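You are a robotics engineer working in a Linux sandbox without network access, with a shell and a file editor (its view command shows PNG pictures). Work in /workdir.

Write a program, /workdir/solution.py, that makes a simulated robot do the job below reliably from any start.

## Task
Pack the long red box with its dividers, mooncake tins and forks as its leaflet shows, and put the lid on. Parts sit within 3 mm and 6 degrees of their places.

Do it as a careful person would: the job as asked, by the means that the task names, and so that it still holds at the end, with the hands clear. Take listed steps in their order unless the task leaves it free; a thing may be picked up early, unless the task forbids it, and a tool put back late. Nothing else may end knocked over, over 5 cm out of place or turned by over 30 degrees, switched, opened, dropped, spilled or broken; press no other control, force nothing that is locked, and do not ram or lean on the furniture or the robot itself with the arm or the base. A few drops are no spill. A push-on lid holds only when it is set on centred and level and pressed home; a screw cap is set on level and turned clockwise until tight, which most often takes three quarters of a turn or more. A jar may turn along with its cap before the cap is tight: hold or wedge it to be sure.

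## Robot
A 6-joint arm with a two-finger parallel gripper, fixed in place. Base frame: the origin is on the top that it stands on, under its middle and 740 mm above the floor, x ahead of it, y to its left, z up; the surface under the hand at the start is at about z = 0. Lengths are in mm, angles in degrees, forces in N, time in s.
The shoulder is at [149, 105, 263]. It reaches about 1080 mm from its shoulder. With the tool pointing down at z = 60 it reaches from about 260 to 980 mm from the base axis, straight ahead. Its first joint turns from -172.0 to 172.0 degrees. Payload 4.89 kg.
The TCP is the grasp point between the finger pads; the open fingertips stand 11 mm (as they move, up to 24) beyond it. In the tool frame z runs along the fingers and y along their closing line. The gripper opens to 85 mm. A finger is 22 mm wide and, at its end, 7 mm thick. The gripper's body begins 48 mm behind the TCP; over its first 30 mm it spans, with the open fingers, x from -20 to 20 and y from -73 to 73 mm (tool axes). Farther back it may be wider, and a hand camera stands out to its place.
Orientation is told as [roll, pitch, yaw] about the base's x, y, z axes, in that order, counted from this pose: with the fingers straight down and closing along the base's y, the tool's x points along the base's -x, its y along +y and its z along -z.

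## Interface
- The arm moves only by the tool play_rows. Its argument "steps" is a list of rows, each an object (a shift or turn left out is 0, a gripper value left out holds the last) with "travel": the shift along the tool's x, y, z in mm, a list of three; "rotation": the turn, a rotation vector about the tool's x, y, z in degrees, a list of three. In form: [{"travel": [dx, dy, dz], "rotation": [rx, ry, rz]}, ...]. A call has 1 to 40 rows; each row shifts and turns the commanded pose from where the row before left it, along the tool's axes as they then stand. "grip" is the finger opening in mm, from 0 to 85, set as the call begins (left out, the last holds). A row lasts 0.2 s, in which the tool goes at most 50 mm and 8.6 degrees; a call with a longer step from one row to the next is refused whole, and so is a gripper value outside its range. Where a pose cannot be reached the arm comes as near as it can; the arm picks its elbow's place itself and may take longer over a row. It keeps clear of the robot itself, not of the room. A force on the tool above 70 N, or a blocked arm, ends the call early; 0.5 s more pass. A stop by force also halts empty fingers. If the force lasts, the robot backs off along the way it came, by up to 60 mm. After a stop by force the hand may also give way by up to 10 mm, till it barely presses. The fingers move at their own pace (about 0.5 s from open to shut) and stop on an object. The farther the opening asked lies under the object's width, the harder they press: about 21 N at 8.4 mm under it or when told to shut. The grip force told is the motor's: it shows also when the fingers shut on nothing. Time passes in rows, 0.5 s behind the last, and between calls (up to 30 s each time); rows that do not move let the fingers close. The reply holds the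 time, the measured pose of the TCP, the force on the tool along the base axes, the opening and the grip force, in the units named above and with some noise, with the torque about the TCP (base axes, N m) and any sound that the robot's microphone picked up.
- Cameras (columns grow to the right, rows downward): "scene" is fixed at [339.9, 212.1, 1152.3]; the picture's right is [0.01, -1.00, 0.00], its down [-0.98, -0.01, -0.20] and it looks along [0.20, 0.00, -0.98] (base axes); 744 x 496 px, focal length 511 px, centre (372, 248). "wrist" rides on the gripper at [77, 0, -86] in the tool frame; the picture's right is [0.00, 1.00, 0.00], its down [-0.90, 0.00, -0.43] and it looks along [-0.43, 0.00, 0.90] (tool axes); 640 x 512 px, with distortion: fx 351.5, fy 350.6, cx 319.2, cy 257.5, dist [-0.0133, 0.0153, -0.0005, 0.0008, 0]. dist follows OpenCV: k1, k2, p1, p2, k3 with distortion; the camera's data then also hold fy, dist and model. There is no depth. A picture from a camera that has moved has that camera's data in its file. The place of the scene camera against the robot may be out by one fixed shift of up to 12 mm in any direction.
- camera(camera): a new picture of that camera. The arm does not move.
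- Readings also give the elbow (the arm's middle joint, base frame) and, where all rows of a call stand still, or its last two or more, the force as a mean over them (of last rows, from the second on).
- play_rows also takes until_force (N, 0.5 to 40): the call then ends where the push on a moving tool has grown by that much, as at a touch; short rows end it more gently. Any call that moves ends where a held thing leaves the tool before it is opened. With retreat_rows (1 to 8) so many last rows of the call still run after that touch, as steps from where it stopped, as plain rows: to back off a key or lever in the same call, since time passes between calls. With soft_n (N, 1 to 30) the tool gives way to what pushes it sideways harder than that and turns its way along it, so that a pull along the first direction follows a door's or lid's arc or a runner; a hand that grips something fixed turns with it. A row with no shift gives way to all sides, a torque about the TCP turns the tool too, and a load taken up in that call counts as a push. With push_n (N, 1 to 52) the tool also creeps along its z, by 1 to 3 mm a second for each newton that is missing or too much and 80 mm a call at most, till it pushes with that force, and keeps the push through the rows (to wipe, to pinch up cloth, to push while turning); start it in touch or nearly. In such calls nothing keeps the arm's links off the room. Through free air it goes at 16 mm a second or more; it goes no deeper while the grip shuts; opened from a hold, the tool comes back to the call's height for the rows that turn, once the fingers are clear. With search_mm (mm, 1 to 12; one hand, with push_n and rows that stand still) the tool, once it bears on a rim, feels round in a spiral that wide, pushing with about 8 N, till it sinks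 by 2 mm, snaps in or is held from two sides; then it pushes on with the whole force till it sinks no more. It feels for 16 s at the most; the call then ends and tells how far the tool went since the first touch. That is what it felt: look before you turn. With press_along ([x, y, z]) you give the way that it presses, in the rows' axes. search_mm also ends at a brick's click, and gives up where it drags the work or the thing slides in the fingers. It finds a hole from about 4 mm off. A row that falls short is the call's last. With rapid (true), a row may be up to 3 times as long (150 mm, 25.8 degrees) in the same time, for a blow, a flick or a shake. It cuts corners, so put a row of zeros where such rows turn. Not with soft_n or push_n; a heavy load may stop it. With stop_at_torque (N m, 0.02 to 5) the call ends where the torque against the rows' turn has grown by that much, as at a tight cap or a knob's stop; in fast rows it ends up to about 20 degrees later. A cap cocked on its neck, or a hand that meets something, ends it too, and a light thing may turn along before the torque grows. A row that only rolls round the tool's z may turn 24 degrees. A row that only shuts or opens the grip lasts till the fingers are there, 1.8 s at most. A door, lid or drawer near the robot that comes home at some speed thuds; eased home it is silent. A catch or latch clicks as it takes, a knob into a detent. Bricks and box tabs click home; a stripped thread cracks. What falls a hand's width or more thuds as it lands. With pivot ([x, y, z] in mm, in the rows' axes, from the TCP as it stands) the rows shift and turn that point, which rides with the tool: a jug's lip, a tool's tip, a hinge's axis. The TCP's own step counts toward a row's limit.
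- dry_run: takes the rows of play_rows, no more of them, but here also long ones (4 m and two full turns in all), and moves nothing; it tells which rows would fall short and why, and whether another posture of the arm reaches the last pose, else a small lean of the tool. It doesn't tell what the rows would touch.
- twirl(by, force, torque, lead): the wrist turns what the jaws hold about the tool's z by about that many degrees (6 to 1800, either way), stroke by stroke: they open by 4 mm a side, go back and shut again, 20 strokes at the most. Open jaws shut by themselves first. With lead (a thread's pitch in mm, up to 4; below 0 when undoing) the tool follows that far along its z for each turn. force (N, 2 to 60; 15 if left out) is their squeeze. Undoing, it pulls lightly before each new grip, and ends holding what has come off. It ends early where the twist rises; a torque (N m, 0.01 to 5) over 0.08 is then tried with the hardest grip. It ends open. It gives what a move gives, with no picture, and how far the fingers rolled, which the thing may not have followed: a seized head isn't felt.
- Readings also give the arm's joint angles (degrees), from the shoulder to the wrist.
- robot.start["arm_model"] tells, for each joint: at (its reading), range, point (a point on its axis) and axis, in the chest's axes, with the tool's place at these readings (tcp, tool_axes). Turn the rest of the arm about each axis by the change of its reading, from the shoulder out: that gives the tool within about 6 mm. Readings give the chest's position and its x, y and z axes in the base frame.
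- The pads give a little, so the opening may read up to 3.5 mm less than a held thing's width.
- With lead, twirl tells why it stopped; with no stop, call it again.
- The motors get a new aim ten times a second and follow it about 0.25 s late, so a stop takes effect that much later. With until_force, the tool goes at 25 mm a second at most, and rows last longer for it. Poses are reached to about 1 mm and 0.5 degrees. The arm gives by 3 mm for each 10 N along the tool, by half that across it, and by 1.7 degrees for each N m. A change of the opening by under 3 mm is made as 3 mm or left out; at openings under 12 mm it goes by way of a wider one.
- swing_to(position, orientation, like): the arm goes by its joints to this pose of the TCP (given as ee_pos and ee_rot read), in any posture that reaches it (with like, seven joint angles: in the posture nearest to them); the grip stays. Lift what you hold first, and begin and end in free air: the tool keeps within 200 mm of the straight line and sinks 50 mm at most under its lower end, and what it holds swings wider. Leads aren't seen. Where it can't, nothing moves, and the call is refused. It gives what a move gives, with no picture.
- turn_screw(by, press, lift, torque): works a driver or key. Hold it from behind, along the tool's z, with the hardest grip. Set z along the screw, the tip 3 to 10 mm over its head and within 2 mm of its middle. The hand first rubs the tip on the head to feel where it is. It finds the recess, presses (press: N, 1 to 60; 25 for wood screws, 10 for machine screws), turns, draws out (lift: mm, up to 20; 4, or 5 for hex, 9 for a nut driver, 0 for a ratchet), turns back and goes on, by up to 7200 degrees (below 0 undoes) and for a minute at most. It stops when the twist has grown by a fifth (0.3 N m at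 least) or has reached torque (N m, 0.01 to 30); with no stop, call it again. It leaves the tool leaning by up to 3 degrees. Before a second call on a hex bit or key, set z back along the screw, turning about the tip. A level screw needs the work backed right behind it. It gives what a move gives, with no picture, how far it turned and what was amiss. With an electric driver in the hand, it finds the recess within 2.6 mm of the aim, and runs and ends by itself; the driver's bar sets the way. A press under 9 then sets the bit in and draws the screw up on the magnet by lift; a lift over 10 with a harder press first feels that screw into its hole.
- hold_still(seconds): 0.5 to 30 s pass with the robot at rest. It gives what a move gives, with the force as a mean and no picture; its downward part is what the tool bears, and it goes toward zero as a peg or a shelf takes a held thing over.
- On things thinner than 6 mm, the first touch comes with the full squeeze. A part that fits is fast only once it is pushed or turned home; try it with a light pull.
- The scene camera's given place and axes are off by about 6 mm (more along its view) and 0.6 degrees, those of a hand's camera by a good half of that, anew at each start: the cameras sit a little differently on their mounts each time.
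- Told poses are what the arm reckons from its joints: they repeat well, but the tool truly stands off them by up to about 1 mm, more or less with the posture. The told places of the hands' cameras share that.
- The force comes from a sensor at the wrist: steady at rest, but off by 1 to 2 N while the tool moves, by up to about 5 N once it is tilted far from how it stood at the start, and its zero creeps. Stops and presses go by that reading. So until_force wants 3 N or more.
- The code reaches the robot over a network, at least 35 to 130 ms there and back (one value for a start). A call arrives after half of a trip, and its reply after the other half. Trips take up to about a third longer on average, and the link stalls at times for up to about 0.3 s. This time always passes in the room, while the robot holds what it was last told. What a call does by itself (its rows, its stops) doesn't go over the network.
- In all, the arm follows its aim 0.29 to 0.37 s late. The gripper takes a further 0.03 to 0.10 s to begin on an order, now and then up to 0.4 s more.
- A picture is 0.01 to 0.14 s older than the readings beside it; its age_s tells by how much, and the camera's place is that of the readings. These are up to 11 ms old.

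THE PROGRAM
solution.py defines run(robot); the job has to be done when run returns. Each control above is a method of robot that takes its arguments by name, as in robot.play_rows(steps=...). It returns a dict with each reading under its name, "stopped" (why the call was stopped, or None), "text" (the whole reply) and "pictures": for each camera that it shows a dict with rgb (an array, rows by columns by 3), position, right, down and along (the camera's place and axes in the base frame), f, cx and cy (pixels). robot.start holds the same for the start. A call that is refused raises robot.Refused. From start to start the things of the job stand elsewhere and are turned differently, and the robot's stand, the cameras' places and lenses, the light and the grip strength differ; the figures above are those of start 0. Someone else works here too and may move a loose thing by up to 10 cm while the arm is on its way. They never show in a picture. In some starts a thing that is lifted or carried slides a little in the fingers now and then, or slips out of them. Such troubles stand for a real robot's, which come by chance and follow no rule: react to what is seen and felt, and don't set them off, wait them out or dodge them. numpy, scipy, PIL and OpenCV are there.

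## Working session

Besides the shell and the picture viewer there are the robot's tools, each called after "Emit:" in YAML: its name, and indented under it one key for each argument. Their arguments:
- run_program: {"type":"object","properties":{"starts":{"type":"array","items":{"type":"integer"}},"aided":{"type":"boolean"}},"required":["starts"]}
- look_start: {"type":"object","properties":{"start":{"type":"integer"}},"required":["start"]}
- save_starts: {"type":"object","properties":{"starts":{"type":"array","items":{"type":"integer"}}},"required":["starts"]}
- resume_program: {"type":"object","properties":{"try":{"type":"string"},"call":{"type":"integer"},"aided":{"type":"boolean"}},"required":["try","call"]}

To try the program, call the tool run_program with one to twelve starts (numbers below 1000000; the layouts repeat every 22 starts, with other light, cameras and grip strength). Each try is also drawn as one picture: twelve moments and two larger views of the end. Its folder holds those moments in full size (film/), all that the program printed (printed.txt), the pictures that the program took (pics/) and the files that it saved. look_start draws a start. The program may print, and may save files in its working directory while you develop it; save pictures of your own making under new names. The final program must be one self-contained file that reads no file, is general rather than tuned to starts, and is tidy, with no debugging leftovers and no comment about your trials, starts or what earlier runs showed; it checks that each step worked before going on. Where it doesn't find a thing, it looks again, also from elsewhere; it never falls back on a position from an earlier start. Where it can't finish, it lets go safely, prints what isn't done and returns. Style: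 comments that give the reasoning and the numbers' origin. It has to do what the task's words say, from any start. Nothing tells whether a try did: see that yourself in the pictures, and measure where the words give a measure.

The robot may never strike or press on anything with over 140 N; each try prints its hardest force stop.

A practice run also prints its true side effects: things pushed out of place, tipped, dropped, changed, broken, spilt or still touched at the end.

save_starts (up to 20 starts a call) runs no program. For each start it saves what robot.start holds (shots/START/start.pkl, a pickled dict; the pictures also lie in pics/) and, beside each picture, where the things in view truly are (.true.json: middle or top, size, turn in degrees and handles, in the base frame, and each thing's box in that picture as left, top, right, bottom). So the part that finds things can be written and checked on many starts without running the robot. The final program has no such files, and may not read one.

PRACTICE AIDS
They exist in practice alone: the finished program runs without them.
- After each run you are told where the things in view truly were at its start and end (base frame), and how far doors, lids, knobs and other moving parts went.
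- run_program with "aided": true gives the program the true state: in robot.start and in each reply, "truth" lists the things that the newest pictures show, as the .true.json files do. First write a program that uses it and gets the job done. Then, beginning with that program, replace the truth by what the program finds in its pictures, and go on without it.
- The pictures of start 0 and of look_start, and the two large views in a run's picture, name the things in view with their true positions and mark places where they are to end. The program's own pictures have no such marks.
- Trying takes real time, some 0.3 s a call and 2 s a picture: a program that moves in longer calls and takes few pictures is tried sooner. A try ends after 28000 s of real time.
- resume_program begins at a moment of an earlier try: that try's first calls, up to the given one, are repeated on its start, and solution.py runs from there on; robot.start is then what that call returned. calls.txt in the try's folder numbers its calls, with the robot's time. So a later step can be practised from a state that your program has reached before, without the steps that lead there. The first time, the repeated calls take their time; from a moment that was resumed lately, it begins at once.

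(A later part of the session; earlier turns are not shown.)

```bash
cd /workdir/dev; cat p4_job.py
```

```text
# --------------------------------------------------------------------------
# Grips and places
# --------------------------------------------------------------------------

class Grip:
    """A way of taking a part, with all the holds (tool poses in the part's frame) that it allows."""

    LEANS = 0, 6, -6, 12, -12, 20, -20, 30, -30, 40, -40

    def __init__(self, openings, tips, offsets=(0,), yaws=(0, 180), leans=LEANS, rolls=(0,),
                 bases=(np.eye(4),), twists=(0,)):
        """openings holds the part's width between the pads, and the openings asked to come, to hold and
        to let go.  The hand comes down the z of a base, till its tips are at that height.  offsets,
        yaws, leans and rolls are where along the part and how turned it may be; twists are how far
        the shutting fingers may turn the part about its lower edge."""
        self.width, self.wide, self.tight, self.loose = openings
        choices = list(itertools.product(bases, offsets, yaws, leans, rolls, twists))
        # The hand leans about its closing line, which lowers one corner of the 22 mm pads.
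        # Rolled, it has to reach deeper for its upper finger to bear.
        self.holds = np.array([base @ pose(0, 0, tips + 11 * np.sin(np.radians(abs(lean))) - abs(roll) / 4, yaw)
                               @ pose(-offset, pitch=lean, roll=roll) @ DOWN @ pose(z=-fingertip(self.width))
                               for base, offset, yaw, lean, roll, _ in choices])
        self.aims = np.array([pose(y=-np.sign(twist), roll=twist) for *_, twist in choices]) @ self.holds
        # Held off its middle, a part is apt to swing in the fingers; a roll or twist is the last resort.
        self.cost = np.array([0.15 * abs(offset) + 40 * bool(roll) + 2 * abs(twist)
                              for _, offset, _, _, roll, twist in choices])


# Tins and carton are held by the part that stands above the box's rim.  The carton cracks in a
# full grip, so it gets 2.5 mm of squeeze, about 7 N.
BESIDE_NOTCH = [*range(-45, -16, 4), *range(17, 46, 4)]
GRIPS = {**dict.fromkeys(TINS, Grip((51, 68, 41, 58), 30.5, yaws=np.arange(0, 360, 7.5))),
         LONG: Grip((3, 18, 0, 13), 11, range(0, 101, 5)),
         SHORT: Grip((3, 18, 0, 13), 11, BESIDE_NOTCH),
         CARTON: Grip((24, 40, 21.5, 33), 25, range(-48, 49, 12), rolls=(0, 12, -12, 20, -20)),
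         LID: Grip((28, 50, 15, 45), 45, yaws=(90, 270))}
# How far a part may sit off in the fingers.  A held divider is seen edge-on, which shows neither
# its height nor its slope.
IN_HAND = {**dict.fromkeys(TINS, (3, 3, 3, 4, 4, 4)),
           **dict.fromkeys((LONG, SHORT), (3, 1, FIXED, FIXED, FIXED, 0.4)),
           CARTON: (3, 1, 3, FIXED, 4, 1), LID: (2, 2, 2, 3, 2, 3)}
# How far above its seat a part may be let go; the others have to be right down.
DROPS = {**dict.fromkeys(TINS, 2), CARTON: 7}

# A fallen tin is taken round its middle, as deep as there is room for, or else by its ends.
ROUND_TIN = Grip((51, 57, 41, 62), 0, yaws=(0,), leans=(0,), bases=[
    pose(z=21, yaw=yaw, pitch=pitch) @ pose(z=-depth)
    for yaw in range(0, 360, 20) for pitch in range(-165, 181, 15) for depth in (8, 2, -3)])
ROUND_TIN.cost += np.tile((0, 10, 30), len(ROUND_TIN.cost) // 3)
BY_ITS_ENDS = Grip((42, 48, 32, 54), 7, yaws=(90, 270), bases=[pose(z=21, yaw=yaw, pitch=90) for yaw in (-20, 0, 20)])
# A divider or carton that lies flat is taken by its long edges, with the fingertips right down.
BY_ITS_EDGES = {kind: Grip(openings, tips, offsets, leans=leans,
                           bases=[pose(z=kind.size[2] / 2, roll=roll) for roll in (-90, 90)])
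                for kind, openings, tips, offsets, leans in (
                    (LONG, (26, 32, 17, 36), 0, range(-96, 97, 16), (0,)),
                    (SHORT, (26, 32, 17, 36), 0, range(-48, 49, 12), (0,)),
                    (CARTON, (38, 46, 35.5, 50), -4, (-48, 48), Grip.LEANS))}
# Where there is room under a flat divider, the hand comes in aslant and lifts it into its usual hold.
SCOOPS = {kind: Grip((3, 44, 0, 13), 10, offsets, leans=(0, 12, -12), twists=(-40, -30, -20, 20, 30, 40))
          for kind, offsets in ((LONG, range(-100, 101, 10)), (SHORT, BESIDE_NOTCH))}

# The leaflet's steps, with each part's place in the box's frame, whose +x end is the fork bay.
# The main bay's middle is at x = -16, and its cells are 64.5 by 66.2 mm apart.
COLUMNS = -16 + 64.5 * np.array([-1.5, -0.5, 0.5, 1.5])
DIVIDERS = [(LONG, pose(-16, 0, FLOOR))] + [(SHORT, pose(-16 + 64.5 * notch, 0, FLOOR, 90)) for notch in (-1, 0, 1)]
CONTENTS = [(tin, pose(COLUMNS[column], 33.1 * row, FLOOR)) for tin, column, row in (
    (GOLD, 2, 1), (GOLD, 1, -1), (RED, 3, 1), (RED, 0, -1),
    (BLUE, 0, 1), (BLUE, 3, -1), (GREEN, 1, 1), (GREEN, 2, -1))] + [(CARTON, pose(129, 0, FLOOR, 90))]
# Each stage hides the one before, which is therefore inspected once more as a whole.
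STAGES = DIVIDERS, CONTENTS, [(LID, pose(z=12))]


def ways(kind, place):
    """A divider fits both ways round."""
    return [place, place @ pose(yaw=180)] if isinstance(kind, Divider) else [place]


def laid(kind, spot, roll):
    """The frame of a part that is rolled so far and rests on the spot, a level frame under its middle."""
    frame = spot @ pose(roll=roll) @ pose(z=-kind.size[2] / 2)
    return shifted(frame, z=spot[2, 3] - Thing(kind, frame).corners()[:, 2].min())


def backed(tools, distance, is_aslant):
    """The tool poses drawn back: straight up, or else along the fingers."""
    return tools @ pose(z=-distance) if is_aslant else shifted(tools, z=distance)


class Planner:
    """Chooses how a part is taken and where it goes next."""

    def __init__(self, bench):
        self.bench, self.kin = bench, bench.arm.kin

    def room(self, thing, tools, opening):
        """Clearance from the box or holder and their contents, and from everything else."""
        bench = self.bench
        exact = [other for other in bench.things if other is not thing
                 and (other.kind in (BOX, HOLDER) or other.position[2] > 3)]
        return [clearance(self.kin, tools, opening, solids) for solids in
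                ([solid for other in exact for solid in other.solids()], bench.solids(exact + [thing]))]

    def effort(self, thing, tools, opening, distances, is_aslant=False):
        """The cost of working at each tool pose and so far back from it; infinite where there is no room."""
        cost = np.full(len(tools), np.inf)
        # Within 15 degrees of level, the hand would lie on the table.
        steep = tools[:, 2, 2] < -0.26
        exact, rough = np.min([self.room(thing, backed(tools[steep], distance, is_aslant), opening)
                               for distance in distances], 0)
        cost[steep] = np.where((exact > 0.8) & (rough > 0), self.bench.strain(tools[steep])
                               + 2 * np.maximum(18 - rough, 0) + 2 * np.maximum(2.5 - exact, 0), np.inf)
        return cost

    def skew(self, kind, holds):
        """How far from straight down the camera sees a held divider's end, in degrees.

        A divider has 1.4 mm of end play.  Seen from straight above, its end shows
        where it is, however high it sits in the fingers.
        """
        cameras = holds @ self.bench.camera
        sight = kind.size * [0.5, 0, 1] * np.sign(holds[:, :3, 0] + [0, 0, 2]) - cameras[:, :3, 3]
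        seen = np.einsum('ni,nij->nj', sight, cameras[:, :3, :3])
        return np.where(seen[:, 1] > -0.66 * seen[:, 2],
                        np.degrees(np.arctan2(np.abs(sight[:, 0]), -sight[:, 2])), np.inf)

    def taking(self, thing, grip, frame):
        """The cost of each of the grip's holds, with the part lying at that frame."""
        cost = grip.cost + self.effort(thing, frame @ grip.aims, grip.wide, (0, 16, 32, 50), thing.has_fallen)
        if grip.width == 3:
            cost += self.skew(thing.kind, grip.holds)
        # Whatever spoilt an earlier try, glare or something in the way, may spare another hold.
        for hold in thing.tried:
            cost += 8 * (norm((grip.holds - hold)[:, :3] * (1, 1, 1, 0.03), axis=(1, 2)) < 0.6)
        return cost

    def choose(self, thing, grip, goals, is_for_box):
        """The number of the best hold and the goal that it suits, or None."""
        if thing is self.bench.held:
            holds, cost = inv(thing.in_hand)[None], np.where([grip is thing.grip], 0, np.inf)
        else:
            holds, cost = grip.holds, self.taking(thing, grip, thing.frame)
        if is_for_box:
            # What is held askew is too uncertain for the box.
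            cost[np.abs(holds[:, 2, 1]) > 0.17] = np.inf
        numbers = np.flatnonzero(cost < np.inf)
        goals = list(goals) if len(numbers) else []
        # The fingers may stop short in the box; on open ground, the touch is felt for.
        heights = DROPS.get(thing.kind, 0) if is_for_box else 2, 30, 60
        costs = np.array([cost[numbers] + self.effort(thing, goal @ holds[numbers], grip.loose, heights)
                          for goal in goals])
        if not np.any(costs < np.inf):
            return None
        goal, hold = np.unravel_index(costs.argmin(), costs.shape)
        return numbers[hold], goals[goal]

    def on_the_table(self, thing, roll=0):
        """Places on the open table between the things, in easy reach, for a change of grip."""
        bench, origin = self.bench, self.kin.origin
        x, y = np.meshgrid(*[np.arange(-450, 451, 20)] * 2)
        spots = bench.box.position * (1, 1, 0) + np.column_stack([x.ravel(), y.ravel(), np.zeros(x.size)])
        sides = ConvexHull(np.vstack([other.corners() for other in bench.things]
                                     + [other.origin[:3, 3] for other in bench.things])[:, :2]).equations
        spots = spots[(spots[:, :2] @ sides[:, :2].T + sides[:, 2]).max(1) < -25]
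        room = np.min([solid.distance(spots + (0, 0, z)) for z in (5, 45, 90)
                       for solid in bench.solids([thing]) + FIXED_SOLIDS[1:]], 0)
        room[BOX.covers(apply(inv(bench.box.frame), spots))] = 0
        room -= thing.kind.size[0] / 2
        reach = norm(spots[:, :2] - origin[:2], axis=1)
        cost = (4 * np.maximum(55 - room, 0) + np.maximum(np.abs(reach - 570) - 200, 0)
                + 0.1 * norm(spots - thing.position, axis=1))
        for spot in spots[room > 15][np.argsort(cost[room > 15])[:12:4]]:
            yield from (laid(thing.kind, pose(*spot, yaw), roll) for yaw in range(0, 360, 45))
        if thing.kind is LID:
            yield thing.origin

    def on_a_tin(self, thing, rolls):
        """Places on top of a tin with room round the part; there the hand can get under its end."""
        for tin in self.bench.things:
            for yaw, roll in itertools.product(range(0, 360, 30), rolls) if tin.kind in TINS else ():
                frame = laid(thing.kind, pose(*tin.position + (0, 0, 42), yaw) @ pose(6), roll)
                points = Thing(thing.kind, shifted(frame, z=8)).edges()
                if min(solid.distance(points).min() for solid in self.bench.solids([thing])) > 6:
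                    yield frame

    def for_scooping(self, thing):
        """The places on a tin from which a flat divider is scooped up best."""
        frames = list(self.on_a_tin(thing, (-90, 90)))
        costs = np.array([self.taking(thing, SCOOPS[thing.kind], frame).min() for frame in frames])
        yield from (frames[number] for number in np.argsort(costs)[:20] if costs[number] < costs.min() + 25)

    def options(self, thing, place):
        """Grips with the goals that they can serve and whether those lie in the box, the most direct first."""
        kind = thing.kind
        in_box = [self.bench.box.frame @ way for way in ways(kind, place)]
        if isinstance(kind, Divider):
            yield GRIPS[kind], in_box, True
            if thing.has_fallen:
                yield SCOOPS[kind], in_box, True
                yield BY_ITS_EDGES[kind], self.for_scooping(thing), False
            return
        # The print of a fallen part is read once it stands on the table again.
        if not thing.has_fallen:
            yield GRIPS[kind], in_box, True
        yield ROUND_TIN if thing.has_fallen and kind.is_round else GRIPS[kind], self.on_the_table(thing), False
        if thing.has_fallen and kind.is_round:
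            yield from ((grip, self.on_the_table(thing, 90), False) for grip in (ROUND_TIN, BY_ITS_ENDS))
        if thing.has_fallen and kind is CARTON:
            # Let go within 32 degrees of upright, the carton settles on its base.
            yield BY_ITS_EDGES[kind], self.on_a_tin(thing, (-20, 20)), False

    def plan(self, thing, place):
        """The grip, the hold's number, the goal and whether that is in the box; None if nothing suits."""
        for grip, goals, is_for_box in self.options(thing, place):
            choice = self.choose(thing, grip, goals, is_for_box)
            if choice is not None:
                return grip, *choice, is_for_box
        return None

    def stroke(self, thing, starts, shift):
        """Of the places for the shut fingertips, the tool pose with most room along the shift, or None."""
        tools = np.array([pose(*start, yaw) @ DOWN @ pose(z=-fingertip(0)) for start, yaw in starts])
        cost = np.max([self.effort(thing, shifted(tools, *share * shift), 0, (2, 30)) for share in (0, 0.5, 1)], 0)
        return tools[cost.argmin()] if cost.min() < np.inf else None

    def ways_out(self, thing):
        """Level shifts that are free for a fallen part, first those that let a grip get at it soonest."""
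        grip = ROUND_TIN if thing.kind.is_round else BY_ITS_EDGES.get(thing.kind, GRIPS[thing.kind])
        solids, points, found = self.bench.solids([thing]), thing.edges() + (0, 0, 2), []
        for bearing in range(0, 360, 30):
            for length in range(4, 61, 4):
                shift = apply(pose(yaw=bearing), (length, 0, 0))
                if min(solid.distance(points + shift).min() for solid in solids) < -0.5:
                    break
                if length in (4, 8, 16, 32, 60):
                    cost = min(self.taking(thing, grip, shifted(thing.frame, *shift)).min(), 500)
                    found.append((cost + 0.5 * abs(length - 20), shift))
        return [shift for _, shift in sorted(found, key=lambda each: each[0])]


# --------------------------------------------------------------------------
# The job
# --------------------------------------------------------------------------

class Packer:
    TRIES = 12

    def __init__(self, robot):
        self.bench = Bench(robot)
        self.arm, self.planner = self.bench.arm, Planner(self.bench)
        self.done = []              # the parts that are packed, each with its place
        self.is_shaken = False      # something has fallen since the dividers were inspected

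    # ----- handling

    def check_fallen(self, thing):
        """Follows a fallen part in a view from just above it; a tin on its side may still be rolling."""
< truncated lines 259-317 >
...at toward open ground, under the shut fingertips."""
        arm, top = self.arm, thing.middle + (0, 0, np.abs(thing.frame[2, 1:3]) @ thing.kind.size[1:] / 2)
        starts = [(top + along * thing.frame[:3, 0], yaw_of(thing.frame) + turn) for turn in range(0, 360, 45)
                  for along in ([0] if thing.kind.is_round else thing.kind.size[0] * np.array([0, -0.2, 0.2]))]
        for shift in self.planner.ways_out(thing)[:20]:
            tool = self.planner.stroke(thing, starts, shift)
            if tool is not None:
                arm.grip(0)
                self.bench.travel(shifted(tool, z=30))
                if not arm.feel(shifted(tool, z=-10), 3):
                    # One more millimetre presses with 3 N, which grips better than the table does.
                    arm.play(line(shifted(arm.tool, z=-1), shifted(arm.tool, *shift[:2], -1), 4))
                    thing.frame = shifted(thing.frame, *shift)
                arm.move(shifted(arm.tool, z=40), 8)
                return
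        raise Trouble(f'the {thing.kind} cannot be reached')

    def in_hand(self, thing):
        """Measures how the thing sits in the fingers; returns the view, or None if it didn't show."""
        view = self.bench.look(past_load=False)
        pad = apply(inv(thing.in_hand), (0, 0, 15))
        # It may have slid down by more than a fit can follow.
        slides = [0] if isinstance(thing.kind, Divider) else [0, 5, 10]
        frame, quality, error = max((fit(thing.kind, [view], shifted(thing.frame, z=-slide),
                                         IN_HAND[thing.kind], (16, 12, 8, 5, 3, 2, 2), pivot=pad)
                                     for slide in slides), key=lambda found: found[1])
        if quality < Kind.STILL_THERE or error[0] > 1:
            return None
        thing.frame, thing.in_hand = frame, inv(self.arm.tool) @ frame
        view.hide(thing.corners())
        return view

    def hover(self, thing, place, aside=0, turn=0):
        """Takes the held thing over its place, or as far as can be to the camera's side of it."""
        bench = self.bench
        # From higher up, the box's ends show beside the lid.
        tool = shifted(bench.box.frame @ place @ pose(yaw=turn) @ inv(thing.in_hand),
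                       z=85 if thing.kind is LID else 62)
        tools = np.array([shifted(tool, *share * aside * tool[:2, 0]) for share in (1, 0.7, 0.4, 0)])
        room = clearance(self.arm.kin, tools, self.arm.opening, bench.solids(), bench.load())
        bench.travel(tools[np.minimum(room, Arm.MARGIN + 2).argmax()])

    def line_up(self, thing, place):
        """Measures the held thing and the box from over the place; returns the tool pose that seats it."""
        bench, is_divider = self.bench, isinstance(thing.kind, Divider)
        # A divider's end shows best against the box's dark floor, and the lid has to leave part
        # of the box in sight.  A turn takes the glare off a print.
        for turn in (0, 30, -30):
            self.hover(thing, place, -33 * (is_divider or thing.kind is LID), turn)
            view = self.in_hand(thing)
            if view is not None:
                break
        else:
            if is_divider:
                self.level(thing)
            else:
                self.put_aside(thing)
            raise Trouble(f'the {thing.kind} does not show in the hand')
        if is_divider:
            self.hover(thing, place, 40)
            view = bench.look()
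        if not bench.confirm(bench.box, view):
            self.find_box(thing)
            self.hover(thing, place)
        return bench.box.frame @ place @ inv(thing.in_hand)

    def put_aside(self, thing):
        """Sets the held thing down on the open table, or else where it came from."""
        choice = self.planner.choose(thing, thing.grip, self.planner.on_the_table(thing), False)
        self.set_down(thing, thing.origin if choice is None else choice[1])

    def find_box(self, thing):
        """Takes a better look at the box with a thing in the hand; only the lid is too big for that."""
        box, before = self.bench.box, self.bench.box.frame
        if thing.kind is LID:
            self.set_down(thing, thing.origin)
        self.bench.locate(box)
        if thing.kind is LID or gap(before, box.frame)[0] > 3:
            raise Trouble('the box was not where it had been')

    def level(self, thing):
        """Presses a held divider onto two of the box's walls, which levels it at a known height."""
        bench, arm = self.bench, self.arm
        pad = apply(inv(thing.in_hand), (0, 0, 15))[0]
        # The long one spans the box at a slant; a short one spans a corner, the pads halfway.
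        if thing.kind is LONG:
            rests = [pose(z=34, yaw=yaw) for yaw in (45, 135, 225, 315)]
        else:
            rests = [pose(118 * end, 39 * side, 34, turn - 45 * end * side) @ pose(-pad)
                     for end in (-1, 1) for side in (-1, 1) for turn in (0, 180)]
        tools = bench.box.frame @ np.array(rests) @ inv(thing.in_hand)
        target = tools[self.planner.effort(thing, tools, 3, (0, 40)).argmin()]
        bench.travel(shifted(target, z=40))
        if arm.feel(shifted(target, z=-8), 3, 10):
            raise Trouble(f'the {thing.kind} did not come to rest on the box')
        thing.in_hand = inv(arm.tool) @ target @ thing.in_hand
        arm.move(shifted(arm.tool, z=20), 8)

    def thread(self, thing, target):
        """Gets a divider's ends inside the box's walls; returns the tool pose that seats it from there.

        It has only 1 mm of end play.  So one end dips in first, 3 mm short of its wall, and
        slides up against that; the other end, 12 mm higher, is then sure to clear its own.
        """
        arm, length, rim = self.arm, thing.kind.size[0], BOX.size[2] - FLOOR
        # The end that is farther from the pads leads, as that one may have sagged.
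        side = -np.sign(apply(inv(thing.in_hand), (0, 0, 15))[0])
        end = pose(side * length / 2, 0, 5)

        def dipped(along, depth, rise):
            return (target @ thing.in_hand @ pose(side * along, 0, rim - depth) @ end
                    @ pose(pitch=side * np.degrees(rise / length)) @ inv(thing.in_hand @ end))

        steps = np.array([dipped(-3, -10, 12), dipped(-3, 5, 12), dipped(1, 5, 12), dipped(1, 5, 0)])
        if np.isnan(arm.kin.joints(steps)).any():
            return target
        arm.settle(steps[0])
        if arm.feel(steps[1], 2):
            arm.move(steps[2], 2)
            arm.feel(steps[3], 2)
        return dipped(0.5, rim, 0)

    def put(self, thing, place):
        """Sets the held thing in its place in the box and lets go."""
        bench, arm = self.bench, self.arm
        target = self.line_up(thing, place)
        # Where the fingers would meet the box first, they stop short and the part drops home.
        steps = np.array([shifted(target, z=height) for height in range(20)])
        short = (self.planner.room(thing, steps, thing.grip.loose)[0] > 1).argmax()
        arm.move(shifted(target, z=55), 25)
        if isinstance(thing.kind, Divider):
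            target = self.thread(thing, target)
        else:
            arm.settle(shifted(target, z=34))
        # What has to be right down is felt onto its seat.  A tin would shift under that push.
        arm.feel(shifted(target, z=short or (-0.5 if thing.kind in DROPS else -4)), 2)
        if arm.tool[2, 3] - target[2, 3] - short > 2.5:
            arm.move(shifted(target, z=62), 8)
            if isinstance(thing.kind, Divider):
                self.level(thing)
            else:
                # Nothing but a divider that has been turned can be in a cell's way.
                self.is_shaken = True
            raise Trouble(f'the {thing.kind} caught on something')
        if thing.kind is LID:
            # The arm gives by 3 mm for each 10 N, so this presses the lid home.
            arm.feel(shifted(target, z=-10), 2, 15)
            arm.move(target)
        thing.has_fallen = False
        self.let_go(thing, bench.box.frame @ place)

    def square(self, thing, turn):
        """Turns a short divider back about its notch, with the shut fingers in a cell that it has swung into."""
        arm, right = self.arm, thing.frame @ pose(yaw=-turn)
        # The fingers start in the cell's middle, and bear 11 mm from theirs.
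        for end in (-1, 1):
            side = end * np.sign(turn)
            starts = [(apply(right, (44 * end, 32 * side, 18)), yaw_of(right) + yaw) for yaw in (0, 180)]
            shift = -21 * side * right[:3, 1]
            tool = self.planner.stroke(thing, starts, shift)
            if tool is not None:
                arm.grip(0)
                self.bench.travel(shifted(tool, z=45))
                if arm.feel(tool, 3):
                    arm.feel(shifted(tool, *shift), 2)
                    arm.move(shifted(arm.tool, *-shift / 4), 5)
                    thing.frame = right
                arm.move(shifted(arm.tool, z=45), 8)
                return

    def recover(self):
        """Gets the hand clear after a step that failed."""
        bench, arm = self.bench, self.arm
        thing = bench.held
        if thing is not None and ('left the tool' in str(arm.reply['stopped'])
                                  or arm.opening < max(thing.grip.width - 4, 1.5)):
            # The arm stops some 70 mm past where the part slipped out.
            frame = arm.tool @ thing.in_hand
            back = (thing.origin - frame)[:2, 3]
            thing.frame = pose(*frame[:2, 3] + back * min(0.5, 70 / (norm(back) + 1)), 0, yaw_of(frame))
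            bench.held, thing.has_fallen, self.is_shaken = None, True, True
        if bench.held is None:
            arm.grip(min(arm.opening + 10, 85))
            if abs(arm.tool[2, 1]) > 0.4:
                arm.play(line(arm.tool, backed(arm.tool, 40, True), 8))
        arm.play(line(arm.tool, shifted(arm.tool, z=np.clip(130 - arm.tool[2, 3], 0, 60)), 8))

    # ----- the steps

    def error(self, thing, place):
        """How far a thing's middle is from its place in the box, in mm and degrees."""
        middle = pose(z=thing.kind.size[2] / 2)
        return min((gap(thing.frame @ middle, self.bench.box.frame @ way @ middle)
                    for way in ways(thing.kind, place)), key=lambda error: error[1])

    def is_placed(self, thing, place, view):
        bench = self.bench
        if view is None or self.error(thing, place)[0] > 20:
            return False
        bench.confirm(bench.box, view)
        # A divider was felt to reach the floor, but its foot may have slid sideways.
        spread = (0.5, 3, FIXED, 6, FIXED, 2) if isinstance(thing.kind, Divider) else RESTING
        if thing.kind is CARTON:
            spread = 10, 10, 5, FIXED, 5, 10
        frame, quality, _ = fit(thing.kind, [view], thing.frame, spread, (5, 3, 2, 2), bench.screens(thing))
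        distance, angle = self.error(Thing(thing.kind, frame), place)
        print(f'{thing.kind}: {distance:.1f} mm and {angle:.1f} degrees from its place')
        return quality > thing.kind.GOOD and distance < 2.2 and angle < 4

    def inspect_dividers(self):
        """Only their notches hold the short dividers, so a part that falls on one can turn it."""
        bench, self.is_shaken = self.bench, False
        shorts = [(thing, place) for thing, place in self.done if thing.kind is SHORT]
        for _ in range(3 if shorts else 0):
            view, is_square = bench.locate(bench.box), True
            for thing, place in shorts:
                right = bench.box.frame @ place
                frame, quality, _ = max((fit(SHORT, [view], right @ pose(yaw=turn), (0.5, 1, FIXED, 2, FIXED, 4),
                                             (7, 4, 3, 2), bench.screens(thing)) for turn in range(-28, 29, 4)),
                                        key=lambda found: found[1])
                turn = yaw_of(inv(right) @ frame)
                if quality > Plain.GOOD and abs(turn) > 3.5:
                    thing.frame, is_square = frame, False
                    self.square(thing, turn)
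            if is_square:
                return

    def pack(self, thing, place):
        """Brings a part to its place; returns the view that shows it there."""
        bench = self.bench
        for _ in range(self.TRIES):
            try:
                if bench.held is None:
                    view = bench.locate(thing)
                    if self.is_shaken and not thing.has_fallen:
                        self.inspect_dividers()
                    if self.is_placed(thing, place, view):
                        return view
                plan = self.planner.plan(thing, place)
                if plan is None and thing.has_fallen and bench.held is None:
                    self.drag(thing)
                    continue
                if plan is None:
                    raise Trouble(f'no grip suits the {thing.kind}')
                grip, number, goal, is_for_box = plan
                if bench.held is None:
                    self.take(thing, grip, number)
                if is_for_box:
                    self.put(thing, inv(bench.box.frame) @ goal)
                else:
                    self.set_down(thing, goal)
            except Trouble as trouble:
                print(f'Trying again: {trouble}')
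                self.recover()
        raise Trouble(f'the {thing.kind} could not be put in its place')

    def run(self):
        bench = self.bench
        bench.survey()
        for stage in STAGES:
            for kind, place in stage:
                thing = min((thing for thing in bench.all(kind) if thing not in dict(self.done)),
                            key=lambda thing: norm(thing.position - bench.box.position))
                view = self.pack(thing, place)
                self.done.append((thing, place))
            # A later part may have shifted an earlier one.
            for thing, place in self.done[-len(stage):-1]:
                if not self.is_placed(thing, place, view):
                    view = self.pack(thing, place)

    def give_up(self):
        """Sets down what is still held, right below the hand if need be, and lifts the hand clear."""
        bench, arm = self.bench, self.arm
        if bench.held is not None:
            try:
                self.put_aside(bench.held)
            except Trouble:
                with contextlib.suppress(Trouble):
                    arm.feel(shifted(arm.tool, z=-arm.tool[2, 3]), 3)
                bench.held = None
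        self.recover()


def run(robot):
    packer = Packer(robot)
    try:
        packer.run()
        print('The box is packed and its lid is on.')
    except (Trouble, robot.Refused) as trouble:
        packer.give_up()
        left = [kind for stage in STAGES for kind, _ in stage][len(packer.done):]
        print(f"Not done: {trouble}. Still to pack: {', '.join(map(str, left))}.")
```

```bash
cd /workdir/dev; cat p3_bench.py
```

```text
# --------------------------------------------------------------------------
# What is where
# --------------------------------------------------------------------------

class Thing:
    def __init__(self, kind, frame):
        self.kind, self.frame = kind, frame
        self.in_hand = None         # its frame in the tool's, while it is held
        self.grip = None            # how it is held
        self.origin = frame         # where it last stood
        self.has_fallen = False     # it may lie any way up, and on anything
        self.shape = None           # the outline by which it was then found
        self.tried = []             # the holds that have been used on it

    @property
    def position(self):
        return self.frame[:3, 3]

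    @property
    def middle(self):
        return apply(self.frame, self.kind.size * (0, 0, 0.5))

    def corners(self):
        return apply(self.frame, self.kind.corners())

    def edges(self):
        """Points along its upper and lower outline."""
        corners = self.corners()
        return corners if self.kind.is_round else np.vstack(np.linspace(corners, np.roll(corners, 2, 0), 9))

    def solids(self):
        if self.kind is BOX:
            walls = ([(x, 0, 3, 134) for x in (-144.7, PARTITION, 144.7)]
                     + [(0, y, 292, 3) for y in (-65.7, 65.7)])
            # The floor is taken a little low, so that it doesn't hide the foot of what stands on it.
            return ([Solid(self.frame @ pose(x, y), (*size, 34)) for x, y, *size in walls]
                    + [Solid(self.frame, (302, 145, FLOOR - 2))])
        knob = [Solid(self.frame, (28, 28, 64), True)] if self.kind is LID else []
        return [self.kind.solid(self.frame)] + knob


class Cloud:
    """Whatever else stands on the table (leaflets, posts, its raised edge), as points."""

    def __init__(self, points):
        self.tree = cKDTree(points)

    def distance(self, points):
        # The points are good to about 3 mm; far ones don't matter.
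        return np.minimum(self.tree.query(points, distance_upper_bound=120)[0], 120) - 3


class Bench:
    """Keeps track of the things, and looks for them."""

    # How many there are of each kind that is searched for; the dividers come with their holder.
    WANTED = {LID: 1, BOX: 1, HOLDER: 1, CARTON: 1, RED: 2, GOLD: 2, GREEN: 2, BLUE: 2}

    def __init__(self, robot):
        self.robot, self.arm = robot, Arm(robot)
        self.things, self.sightings, self.held = [], [], None
        # Things whose place is no longer known, and places where a thing turned out not to be.
        self.lost, self.mirages = [], []
        self.points = np.zeros((0, 3))
        self.mount = np.eye(4)
        self.camera = inv(self.arm.tool) @ View(robot.start['pictures']['wrist']).told
        # The scene camera is aimed at the work.
        scene = View(robot.start['pictures']['scene'])
        self.middle = scene.eye - scene.camera[:3, 2] * scene.eye[2] / scene.camera[2, 2]
        self.start = self.arm.tool
        # Until the table has been surveyed, only the air from the starting height up counts as free.
        self.unknown = [Solid(pose(), (4000, 4000, self.start[2, 3] - 30))]

    def all(self, kind):
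        return [thing for thing in self.things if thing.kind is kind and thing not in self.lost]

    @property
    def box(self):
        return next(thing for thing in self.things if thing.kind is BOX)

    def solids(self, without=()):
        return ([solid for thing in self.things if thing is not self.held and thing not in without
                 for solid in thing.solids()] + self.unknown + [Cloud(self.points)])

    def screens(self, subject):
        """What may hide part of a thing's outline."""
        return [solid for thing in self.things
                if thing is not subject and norm(thing.position - subject.position) < 300
                for solid in thing.solids()]

    def load(self):
        """Points of the thing in the hand, in the tool frame."""
        return self.held and Thing(self.held.kind, self.held.in_hand).edges()

    def travel(self, goal):
        self.arm.travel(goal, self.solids(), self.load())

    def beyond(self, points):
        """How far points lie outside the ground that the robot and the things found enclose."""
        ground = np.vstack([self.middle, self.start[:3, 3], self.arm.kin.origin, (0, 100, 0)]
                           + [thing.corners() for thing in self.things])
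        sides = ConvexHull(ground[:, :2]).equations
        return (points[..., :2] @ sides[:, :2].T + sides[:, 2]).max(-1)

    def strain(self, tools):
        """How awkward each tool pose is, on a scale where a degree of lean counts 1.

        A wall may stand right behind the table, so the hand should stay over the work.
        """
        q = np.nan_to_num(self.arm.kin.joints(tools))
        now = np.nan_to_num(self.arm.kin.joints(self.arm.tool[None]))[0]
        bulk = hand_spheres(85)[-8:]
        centres = bulk[:, :3] @ tools[:, :2, :3].transpose(0, 2, 1) + tools[:, None, :2, 3]
        beyond = (self.beyond(centres) + bulk[:, 3]).max(1)
        return (np.degrees(np.arccos(np.clip(-tools[:, 2, 2], -1, 1)))
                + 0.02 * np.abs(q[:, 5] - now[5]) + 0.5 * np.maximum(np.abs(q[:, 2] - 86) - 64, 0)
                + 0.5 * np.maximum(beyond - 50, 0))

    # ----- looking

    def look(self, past_load=True):
        """A wrist picture with the hand masked, and the thing in it too unless that is the subject."""
        view = View(self.robot.camera(camera='wrist')['pictures']['wrist'], self.mount)
        view.hide_hand(self.arm.tool, self.arm.opening)
        if self.held is not None:
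            self.held.frame = self.arm.tool @ self.held.in_hand
            if past_load:
                view.hide(self.held.corners())
        return view

    def look_at(self, points, distance, avoid=(), yaw=None, side=None):
        """Takes the wrist camera to where it sees the points, and not from the places to avoid.

        yaw is a turn of the hand to keep near, and side a direction to look from.
        """
        target = points.mean(0)
        # The fingers hide the picture's lower corners, so the aim lies 11 degrees above its middle.
        aim = apply(self.camera, distance * np.array([0, -0.19, 0.98]))
        turns = np.array(list(itertools.product(np.arange(0, 360, 15.0), range(-45, 46, 15))))
        tools = np.array([pose(*target, *turn) @ DOWN @ pose(*-aim) for turn in turns])
        cameras = tools @ self.camera
        seen = (points - cameras[:, None, :3, 3]) @ cameras[:, :3, :3]
        across, down = np.abs(seen[..., 0]) / seen[..., 2], seen[..., 1] / seen[..., 2]
        hidden = (across > 0.85) | (np.abs(down) > 0.68) | ((down > 0.12) & (across > 0.33))
        sight = (cameras[:, :3, 3] - target) / distance
        room = clearance(self.arm.kin, tools, 85, self.solids(), self.load())
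        cost = (0.6 * self.strain(tools) + 0.4 * np.degrees(np.arccos(sight[:, 2].clip(-1, 1)))
                + 60 * hidden.mean(1) + np.maximum(40 - room, 0))
        if yaw is not None:
            cost += 0.3 * np.abs(wrap(turns[:, 0] - yaw))
        if side is not None:
            cost += 2 * np.degrees(np.arccos((sight @ side).clip(-1, 1)))
        for eye in avoid:
            # Glare is gone some 25 degrees away.
            cost += 120 * np.maximum(0.45 - norm(sight - (eye - target) / norm(eye - target), axis=1), 0)
        for best in np.argsort(cost)[:6]:
            if room[best] > 15 and self.arm.route(tools[best], self.solids(), self.load()) is not None:
                self.travel(tools[best])
                if self.held is None and self.arm.opening < 80:
                    self.arm.grip(85)
                return self.look()
        raise Trouble('there is no place to look from')

    def seated(self, kind, frame):
        """The frame on the level at which such a thing stands there."""
        levels = [SEATS[other.kind].get(kind, 0) for other in self.things
                  if other.kind in SEATS and other.kind.covers(apply(inv(other.frame), frame[:3, 3]))]
        return pose(*frame[:2, 3], max(levels, default=0), yaw_of(frame))

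    def is_taken(self, kind, frame, thing=None):
        """Whether another thing of that kind is known there; the lid can pass for the box."""
        return any(other is not thing and other.kind.covers(apply(inv(other.frame), frame[:3, 3]), 5)
                   for other in self.all(kind) + self.all(LID) * (kind is BOX) if other is not self.held)

    def detect(self, view, centre):
        """Enters the things that a view shows and that are still missing."""
        for kind in self.missing():
            for likeness, frame in kind.spot(view, (*centre[:2], 0), 420, 3):
                frame, quality = kind.measure(view, self.seated(kind, frame))
                if (quality < kind.GOOD or kind not in self.missing() or self.is_taken(kind, frame)
                        or any(false is kind and norm(place - frame[:3, 3]) < 30 for false, place in self.mirages)
                        or kind is HOLDER and likeness < 0.42
                        or kind is BOX and max(partition_shown(view, frame @ pose(yaw=turn))
                                               for turn in (0, 180)) < 12):
                    continue
                self.enter(kind, self.seated(kind, frame), view)

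    def enter(self, kind, frame, view):
        for thing in self.lost:
            if thing.kind is kind:
                self.lost.remove(thing)
                self.moved(thing, frame)
                return
        self.things.append(Thing(kind, frame))
        self.sightings.append((self.things[-1], view))
        if kind is HOLDER:
            self.things += [Thing(divider, frame @ slot) for divider, slot in HOLDER.slots]

    def missing(self):
        return [kind for kind, count in self.WANTED.items() if len(self.all(kind)) < count]

    def triple(self, target, distance, avoid):
        """Three views round a corner, as stereo needs them; fewer where there is no room."""
        views = [self.look_at(target + np.pad(rectangle(130, 130)[:4], ((0, 0), (0, 1))), distance, avoid)]
        here = self.arm.tool
        # Steps of 45 mm across the line of sight; of each two, the one with more room is taken.
        for axis in self.camera[:3, :2].T:
            steps = np.array([here @ pose(*axis * side) for side in (-45, 45)])
            room = np.minimum(clearance(self.arm.kin, steps, 85, self.solids()), 40)
            step = steps[(room - self.strain(steps)).argmax()]
            if self.arm.route(step, self.solids(), self.load()) is not None:
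                self.travel(step)
                views.append(self.look())
        return views

    def overview(self, target, distance=520, avoid=()):
        """Looks for the missing things and for all that stands tall; returns where it looked from."""
        views = self.triple(target, distance, avoid)
        for view in views[::2]:
            self.detect(view, target)
        if len(views) == 3:
            self.add_points(stereo(views))
        return views[0].eye

    def add_points(self, points):
        """Keeps the points above the table that have company and aren't the robot's own."""
        points = points[(points[:, 2] > 30) & (points[:, 2] < self.start[2, 3])]
        points = points[np.min([solid.distance(points) for solid in FIXED_SOLIDS[1:]], 0) > 25]
        company = cKDTree(points).query_ball_point(points, 7, return_length=True)
        cells = np.round(points[company >= 10] / 4)
        self.points = np.unique(np.vstack([self.points, 4 * cells]), axis=0)
        self.drop_points()

    def drop_points(self):
        """Drops specks, and the job's own things, which are kept track of one by one.

        Stereo puts points on an outline up to 30 mm too high.
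        """
        for thing in self.things:
            ghost = Solid(thing.frame, thing.kind.size + (0, 0, 30), thing.kind.is_round)
            self.points = self.points[ghost.distance(self.points) > 14]
        self.points = np.vstack([self.points[:0]] + [group for group in clumps(self.points, 9) if len(group) >= 15])

    def verify_points(self, avoid):
        """Stereo now and then mismatches a pattern, so a lone speck over the work has to show twice."""
        kept, again = [self.points[:0]], []
        for group in clumps(self.points, 9):
            middle = group.mean(0)
            # Beside the work, only what is high can be in the hand's way.
            if len(group) < 60 and self.beyond(middle) < (150 if middle[2] > 120 else 0):
                if not any(norm(place - middle) < 150 for place, _ in again):
                    with contextlib.suppress(Trouble):
                        views = self.triple(middle, 400, avoid)
                        again += [(middle, cKDTree(stereo(views)))] if len(views) == 3 else []
                shown = [np.mean(tree.query(group)[0] < 12) for place, tree in again if norm(place - middle) < 150]
                if shown and max(shown) < 0.3:
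                    continue
            kept.append(group)
        self.points = np.vstack(kept)

    def hints(self):
        """Where the scene camera suggests that the missing things are, then places all round."""
        scene = View(self.robot.camera(camera='scene')['pictures']['scene'])
        hits = [(likeness, frame[:3, 3]) for kind in self.missing()
                for likeness, frame in kind.spot(scene, self.middle, 700, self.WANTED[kind])
                if likeness > 0.45 and not any(norm(thing.position - frame[:3, 3]) < 50
                                               for thing in self.all(kind))]
        return ([place for _, place in sorted(hits, key=lambda hit: -hit[0])]
                + [thing.position for thing in self.all(HOLDER)]
                + [apply(pose(*self.middle, turn), (330, 0, 0)) for turn in (0, 180, 60, 240, 120, 300)])

    def search(self, visited):
        """Takes overviews until nothing is missing; a place is looked at from two sides at most."""
        for most in (1, 2):
            while self.missing():
                for place in self.hints():
                    earlier = [eye for there, eye in visited if norm(there - place) < 120]
                    if len(earlier) < most:
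                        break
                else:
                    break
                try:
                    visited.append((place, self.overview(place, avoid=earlier)))
                except Trouble:
                    visited.append((place, place + (0, 0, 1)))
            if self.missing():
                self.mirages = []
        if self.missing():
            raise Trouble('not found: ' + ', '.join(map(str, self.missing())))

    def survey(self):
        """Finds all things and obstacles, and calibrates the wrist camera on the box."""
        visited = [(self.middle, self.overview(self.middle))]
        self.search(visited)
        # Obstacles matter wherever the hand will work.
        for thing in self.things:
            if min(norm(place - thing.position) for place, _ in visited) > 230:
                visited.append((thing.position, self.overview(thing.position)))
        # The leaflet's top is out of such views, so the nearest tall thing gets one of its own.
        tall = self.points[self.points[:, 2] > 120]
        if len(tall):
            near = norm(tall - self.middle, axis=1)
            self.overview(np.append(tall[near < near.min() + 200, :2].mean(0), 150), 480)
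        self.unknown = []
        self.drop_points()
        self.verify_points([eye for _, eye in visited])
        self.calibrate()
        for thing, view in self.sightings:
            view.camera = view.told @ self.mount
            if thing is not self.box:
                self.recognise(thing, view)

    def calibrate(self):
        box = self.box
        for _ in range(3):
            self.locate(box)
            yaw = yaw_of(box.frame)
            views = [self.look_at(apply(box.frame, BOX.corners() * 0.5 + (x, 0, 10)), distance, yaw=yaw + turn)
                     for x, distance, turn in ((-50, 220, 90), (50, 220, 90), (0, 300, 180),
                                               (50, 200, 270), (-50, 280, 270), (0, 190, 0))]
            self.mount, frame, quality = calibrate(views, box.frame)
            if quality > Plain.GOOD:
                box.frame = max((frame, frame @ pose(yaw=180)),
                                key=lambda turned: sum(partition_shown(view, turned) for view in views))
                return
            self.mount = np.eye(4)
        raise Trouble('the views of the box do not agree')

    # ----- following the things

    def moved(self, thing, frame):
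        """Enters a thing's new frame; what stands in it has gone along."""
        # These are measured by their outline, which is the same both ways round.
        if thing.kind in (BOX, LONG, SHORT) and abs(yaw_of(inv(thing.frame) @ frame)) > 90:
            frame = frame @ pose(yaw=180)
        for other in self.things:
            inside = thing.kind.covers(apply(inv(thing.frame), other.position)) and other.position[2] > 3
            if thing.kind in (BOX, HOLDER) and inside and other not in (thing, self.held):
                other.frame = frame @ inv(thing.frame) @ other.frame
        thing.frame = frame

    def confirm(self, thing, view, spread=(4, 4, FIXED, FIXED, FIXED, 2)):
        """Measures a thing that should be where it was; tells whether it is."""
        frame, quality, error = fit(thing.kind, [view], thing.frame, spread, (7, 4, 3, 2, 2),
                                    self.screens(thing))
        # A divider's slot fixes it lengthwise; the box has to show an end.
        if (quality < Kind.STILL_THERE or gap(thing.frame, frame)[0] > 5
                or thing.kind is BOX and error[0] > 0.6):
            return False
        self.moved(thing, frame)
        return True

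    def recognise(self, thing, view):
        """Measures a thing at or near its last place; someone may have moved it by up to 100 mm."""
        kind, old = thing.kind, self.seated(thing.kind, thing.frame)
        if isinstance(kind, Plain) and self.confirm(thing, view):
            return True

        def guesses():
            yield old
            # What has fallen may stand on the lid.
            for level in [old[2, 3]] + [0, 40] * thing.has_fallen:
                yield from (frame for _, frame in kind.spot(view, (*old[:2, 3], level), 140, 3))

        for guess in guesses():
            frame, quality = kind.measure(view, self.seated(kind, guess))
            if quality > kind.GOOD and not self.is_taken(kind, frame, thing):
                self.moved(thing, self.seated(kind, frame))
                return True
        return False

    def close_look(self, thing):
        """Looks at a thing from close by; failing that, from other sides and from farther off."""
        distance = 150 + 0.4 * thing.kind.size[0]
        eyes = []
        for farther in (0, 60, 150, 220):
            view = self.look_at(thing.corners(), distance + farther, eyes)
            if self.recognise(thing, view):
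                return view
            eyes.append(view.eye)
        return None

    def look_round(self, thing, place):
        """Measures a fallen part near the place, from above and from four sides; tells whether it is there."""
        kind, views = thing.kind, []
        # It may stand higher than anything else does.
        self.unknown = [Solid(pose(*place[:2]), (300, 300, 90), True)]
        points = apply(pose(*place[:2], 20), np.pad(rectangle(50, 50)[:4], ((0, 0), (0, 1))))
        for tilt, bearing in ((0, 0), (40, 0), (40, 90), (40, 180), (40, 270)):
            with contextlib.suppress(Trouble):
                views.append(self.look_at(points, 330 - 2 * tilt + 0.4 * kind.size[0],
                                          side=pose(yaw=bearing, pitch=tilt)[:3, 2]))
        self.unknown = []
        if len(views) < 3:
            return False
        others = [other for other in self.things if other is not thing and norm(other.position - place) < 450]
        # The fall may have shifted what it hit.
        for other in others:
            if other.kind in (BOX, LID) and kind is not LID and other.kind.solid(other.frame).distance(place) < 90:
                any(self.recognise(other, view) for view in views[:2])
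        views = [view.balance() for view in views]
        frame, quality, shape = max(((*shape.find(views, place, others), shape) for shape in FALLEN[kind]),
                                    key=lambda found: found[1])
        if quality < Fallen.GOOD:
            return False
        # A tin's turn is read later, so its x is laid uppermost; the rest are taken to point as they did.
        turn = (np.degrees(np.arctan2(frame[2, 1], frame[2, 0])) if kind.is_round
                else 180 * (frame[:3, 0] @ thing.frame[:3, 0] < 0))
        thing.frame, thing.shape = frame @ pose(yaw=turn), shape
        return True

    def find_fallen(self, thing, places):
        """Looks for a fallen part round the places; tells whether it lies other than it should stand."""
        for place in places:
            if self.look_round(thing, place):
                # Views that are aimed at it measure it better.
                if norm((thing.middle - place)[:2]) > 90:
                    self.look_round(thing, thing.middle)
                seat = self.seated(thing.kind, thing.frame)
                thing.has_fallen = tilt_of(thing.frame) > 6 or abs(thing.position[2] - seat[2, 3]) > 4
                if not thing.has_fallen:
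                    thing.frame = seat
                return thing.has_fallen
        return False

    def locate(self, thing):
        """Measures a thing and returns the view, or None if it has fallen and doesn't stand.

        If it isn't near its last place, the table is searched.
        """
        if thing.has_fallen and self.find_fallen(thing, [thing.middle]):
            return None
        for _ in range(3):
            if thing not in self.lost:
                # A divider that lies flat can pass for one that stands.
                view = None if thing.has_fallen and thing.kind in (LONG, SHORT) else self.close_look(thing)
                if view is not None:
                    thing.has_fallen = False
                    return view
                # A tin on its side can roll a long way.
                ring = np.array([apply(pose(*thing.middle, turn), (260, 0, 0)) for turn in range(0, 360, 60)])
                places = [thing.middle, *ring[np.argsort(self.beyond(ring))][:6 * thing.has_fallen]]
                before = thing.frame
                if thing.kind in FALLEN and self.find_fallen(thing, places):
                    return None
                if thing.frame is not before or thing.kind not in self.WANTED:
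                    continue
                self.lost.append(thing)
                self.mirages.append((thing.kind, thing.position))
            self.search([])
        raise Trouble(f'the {thing.kind} is not to be found')
```

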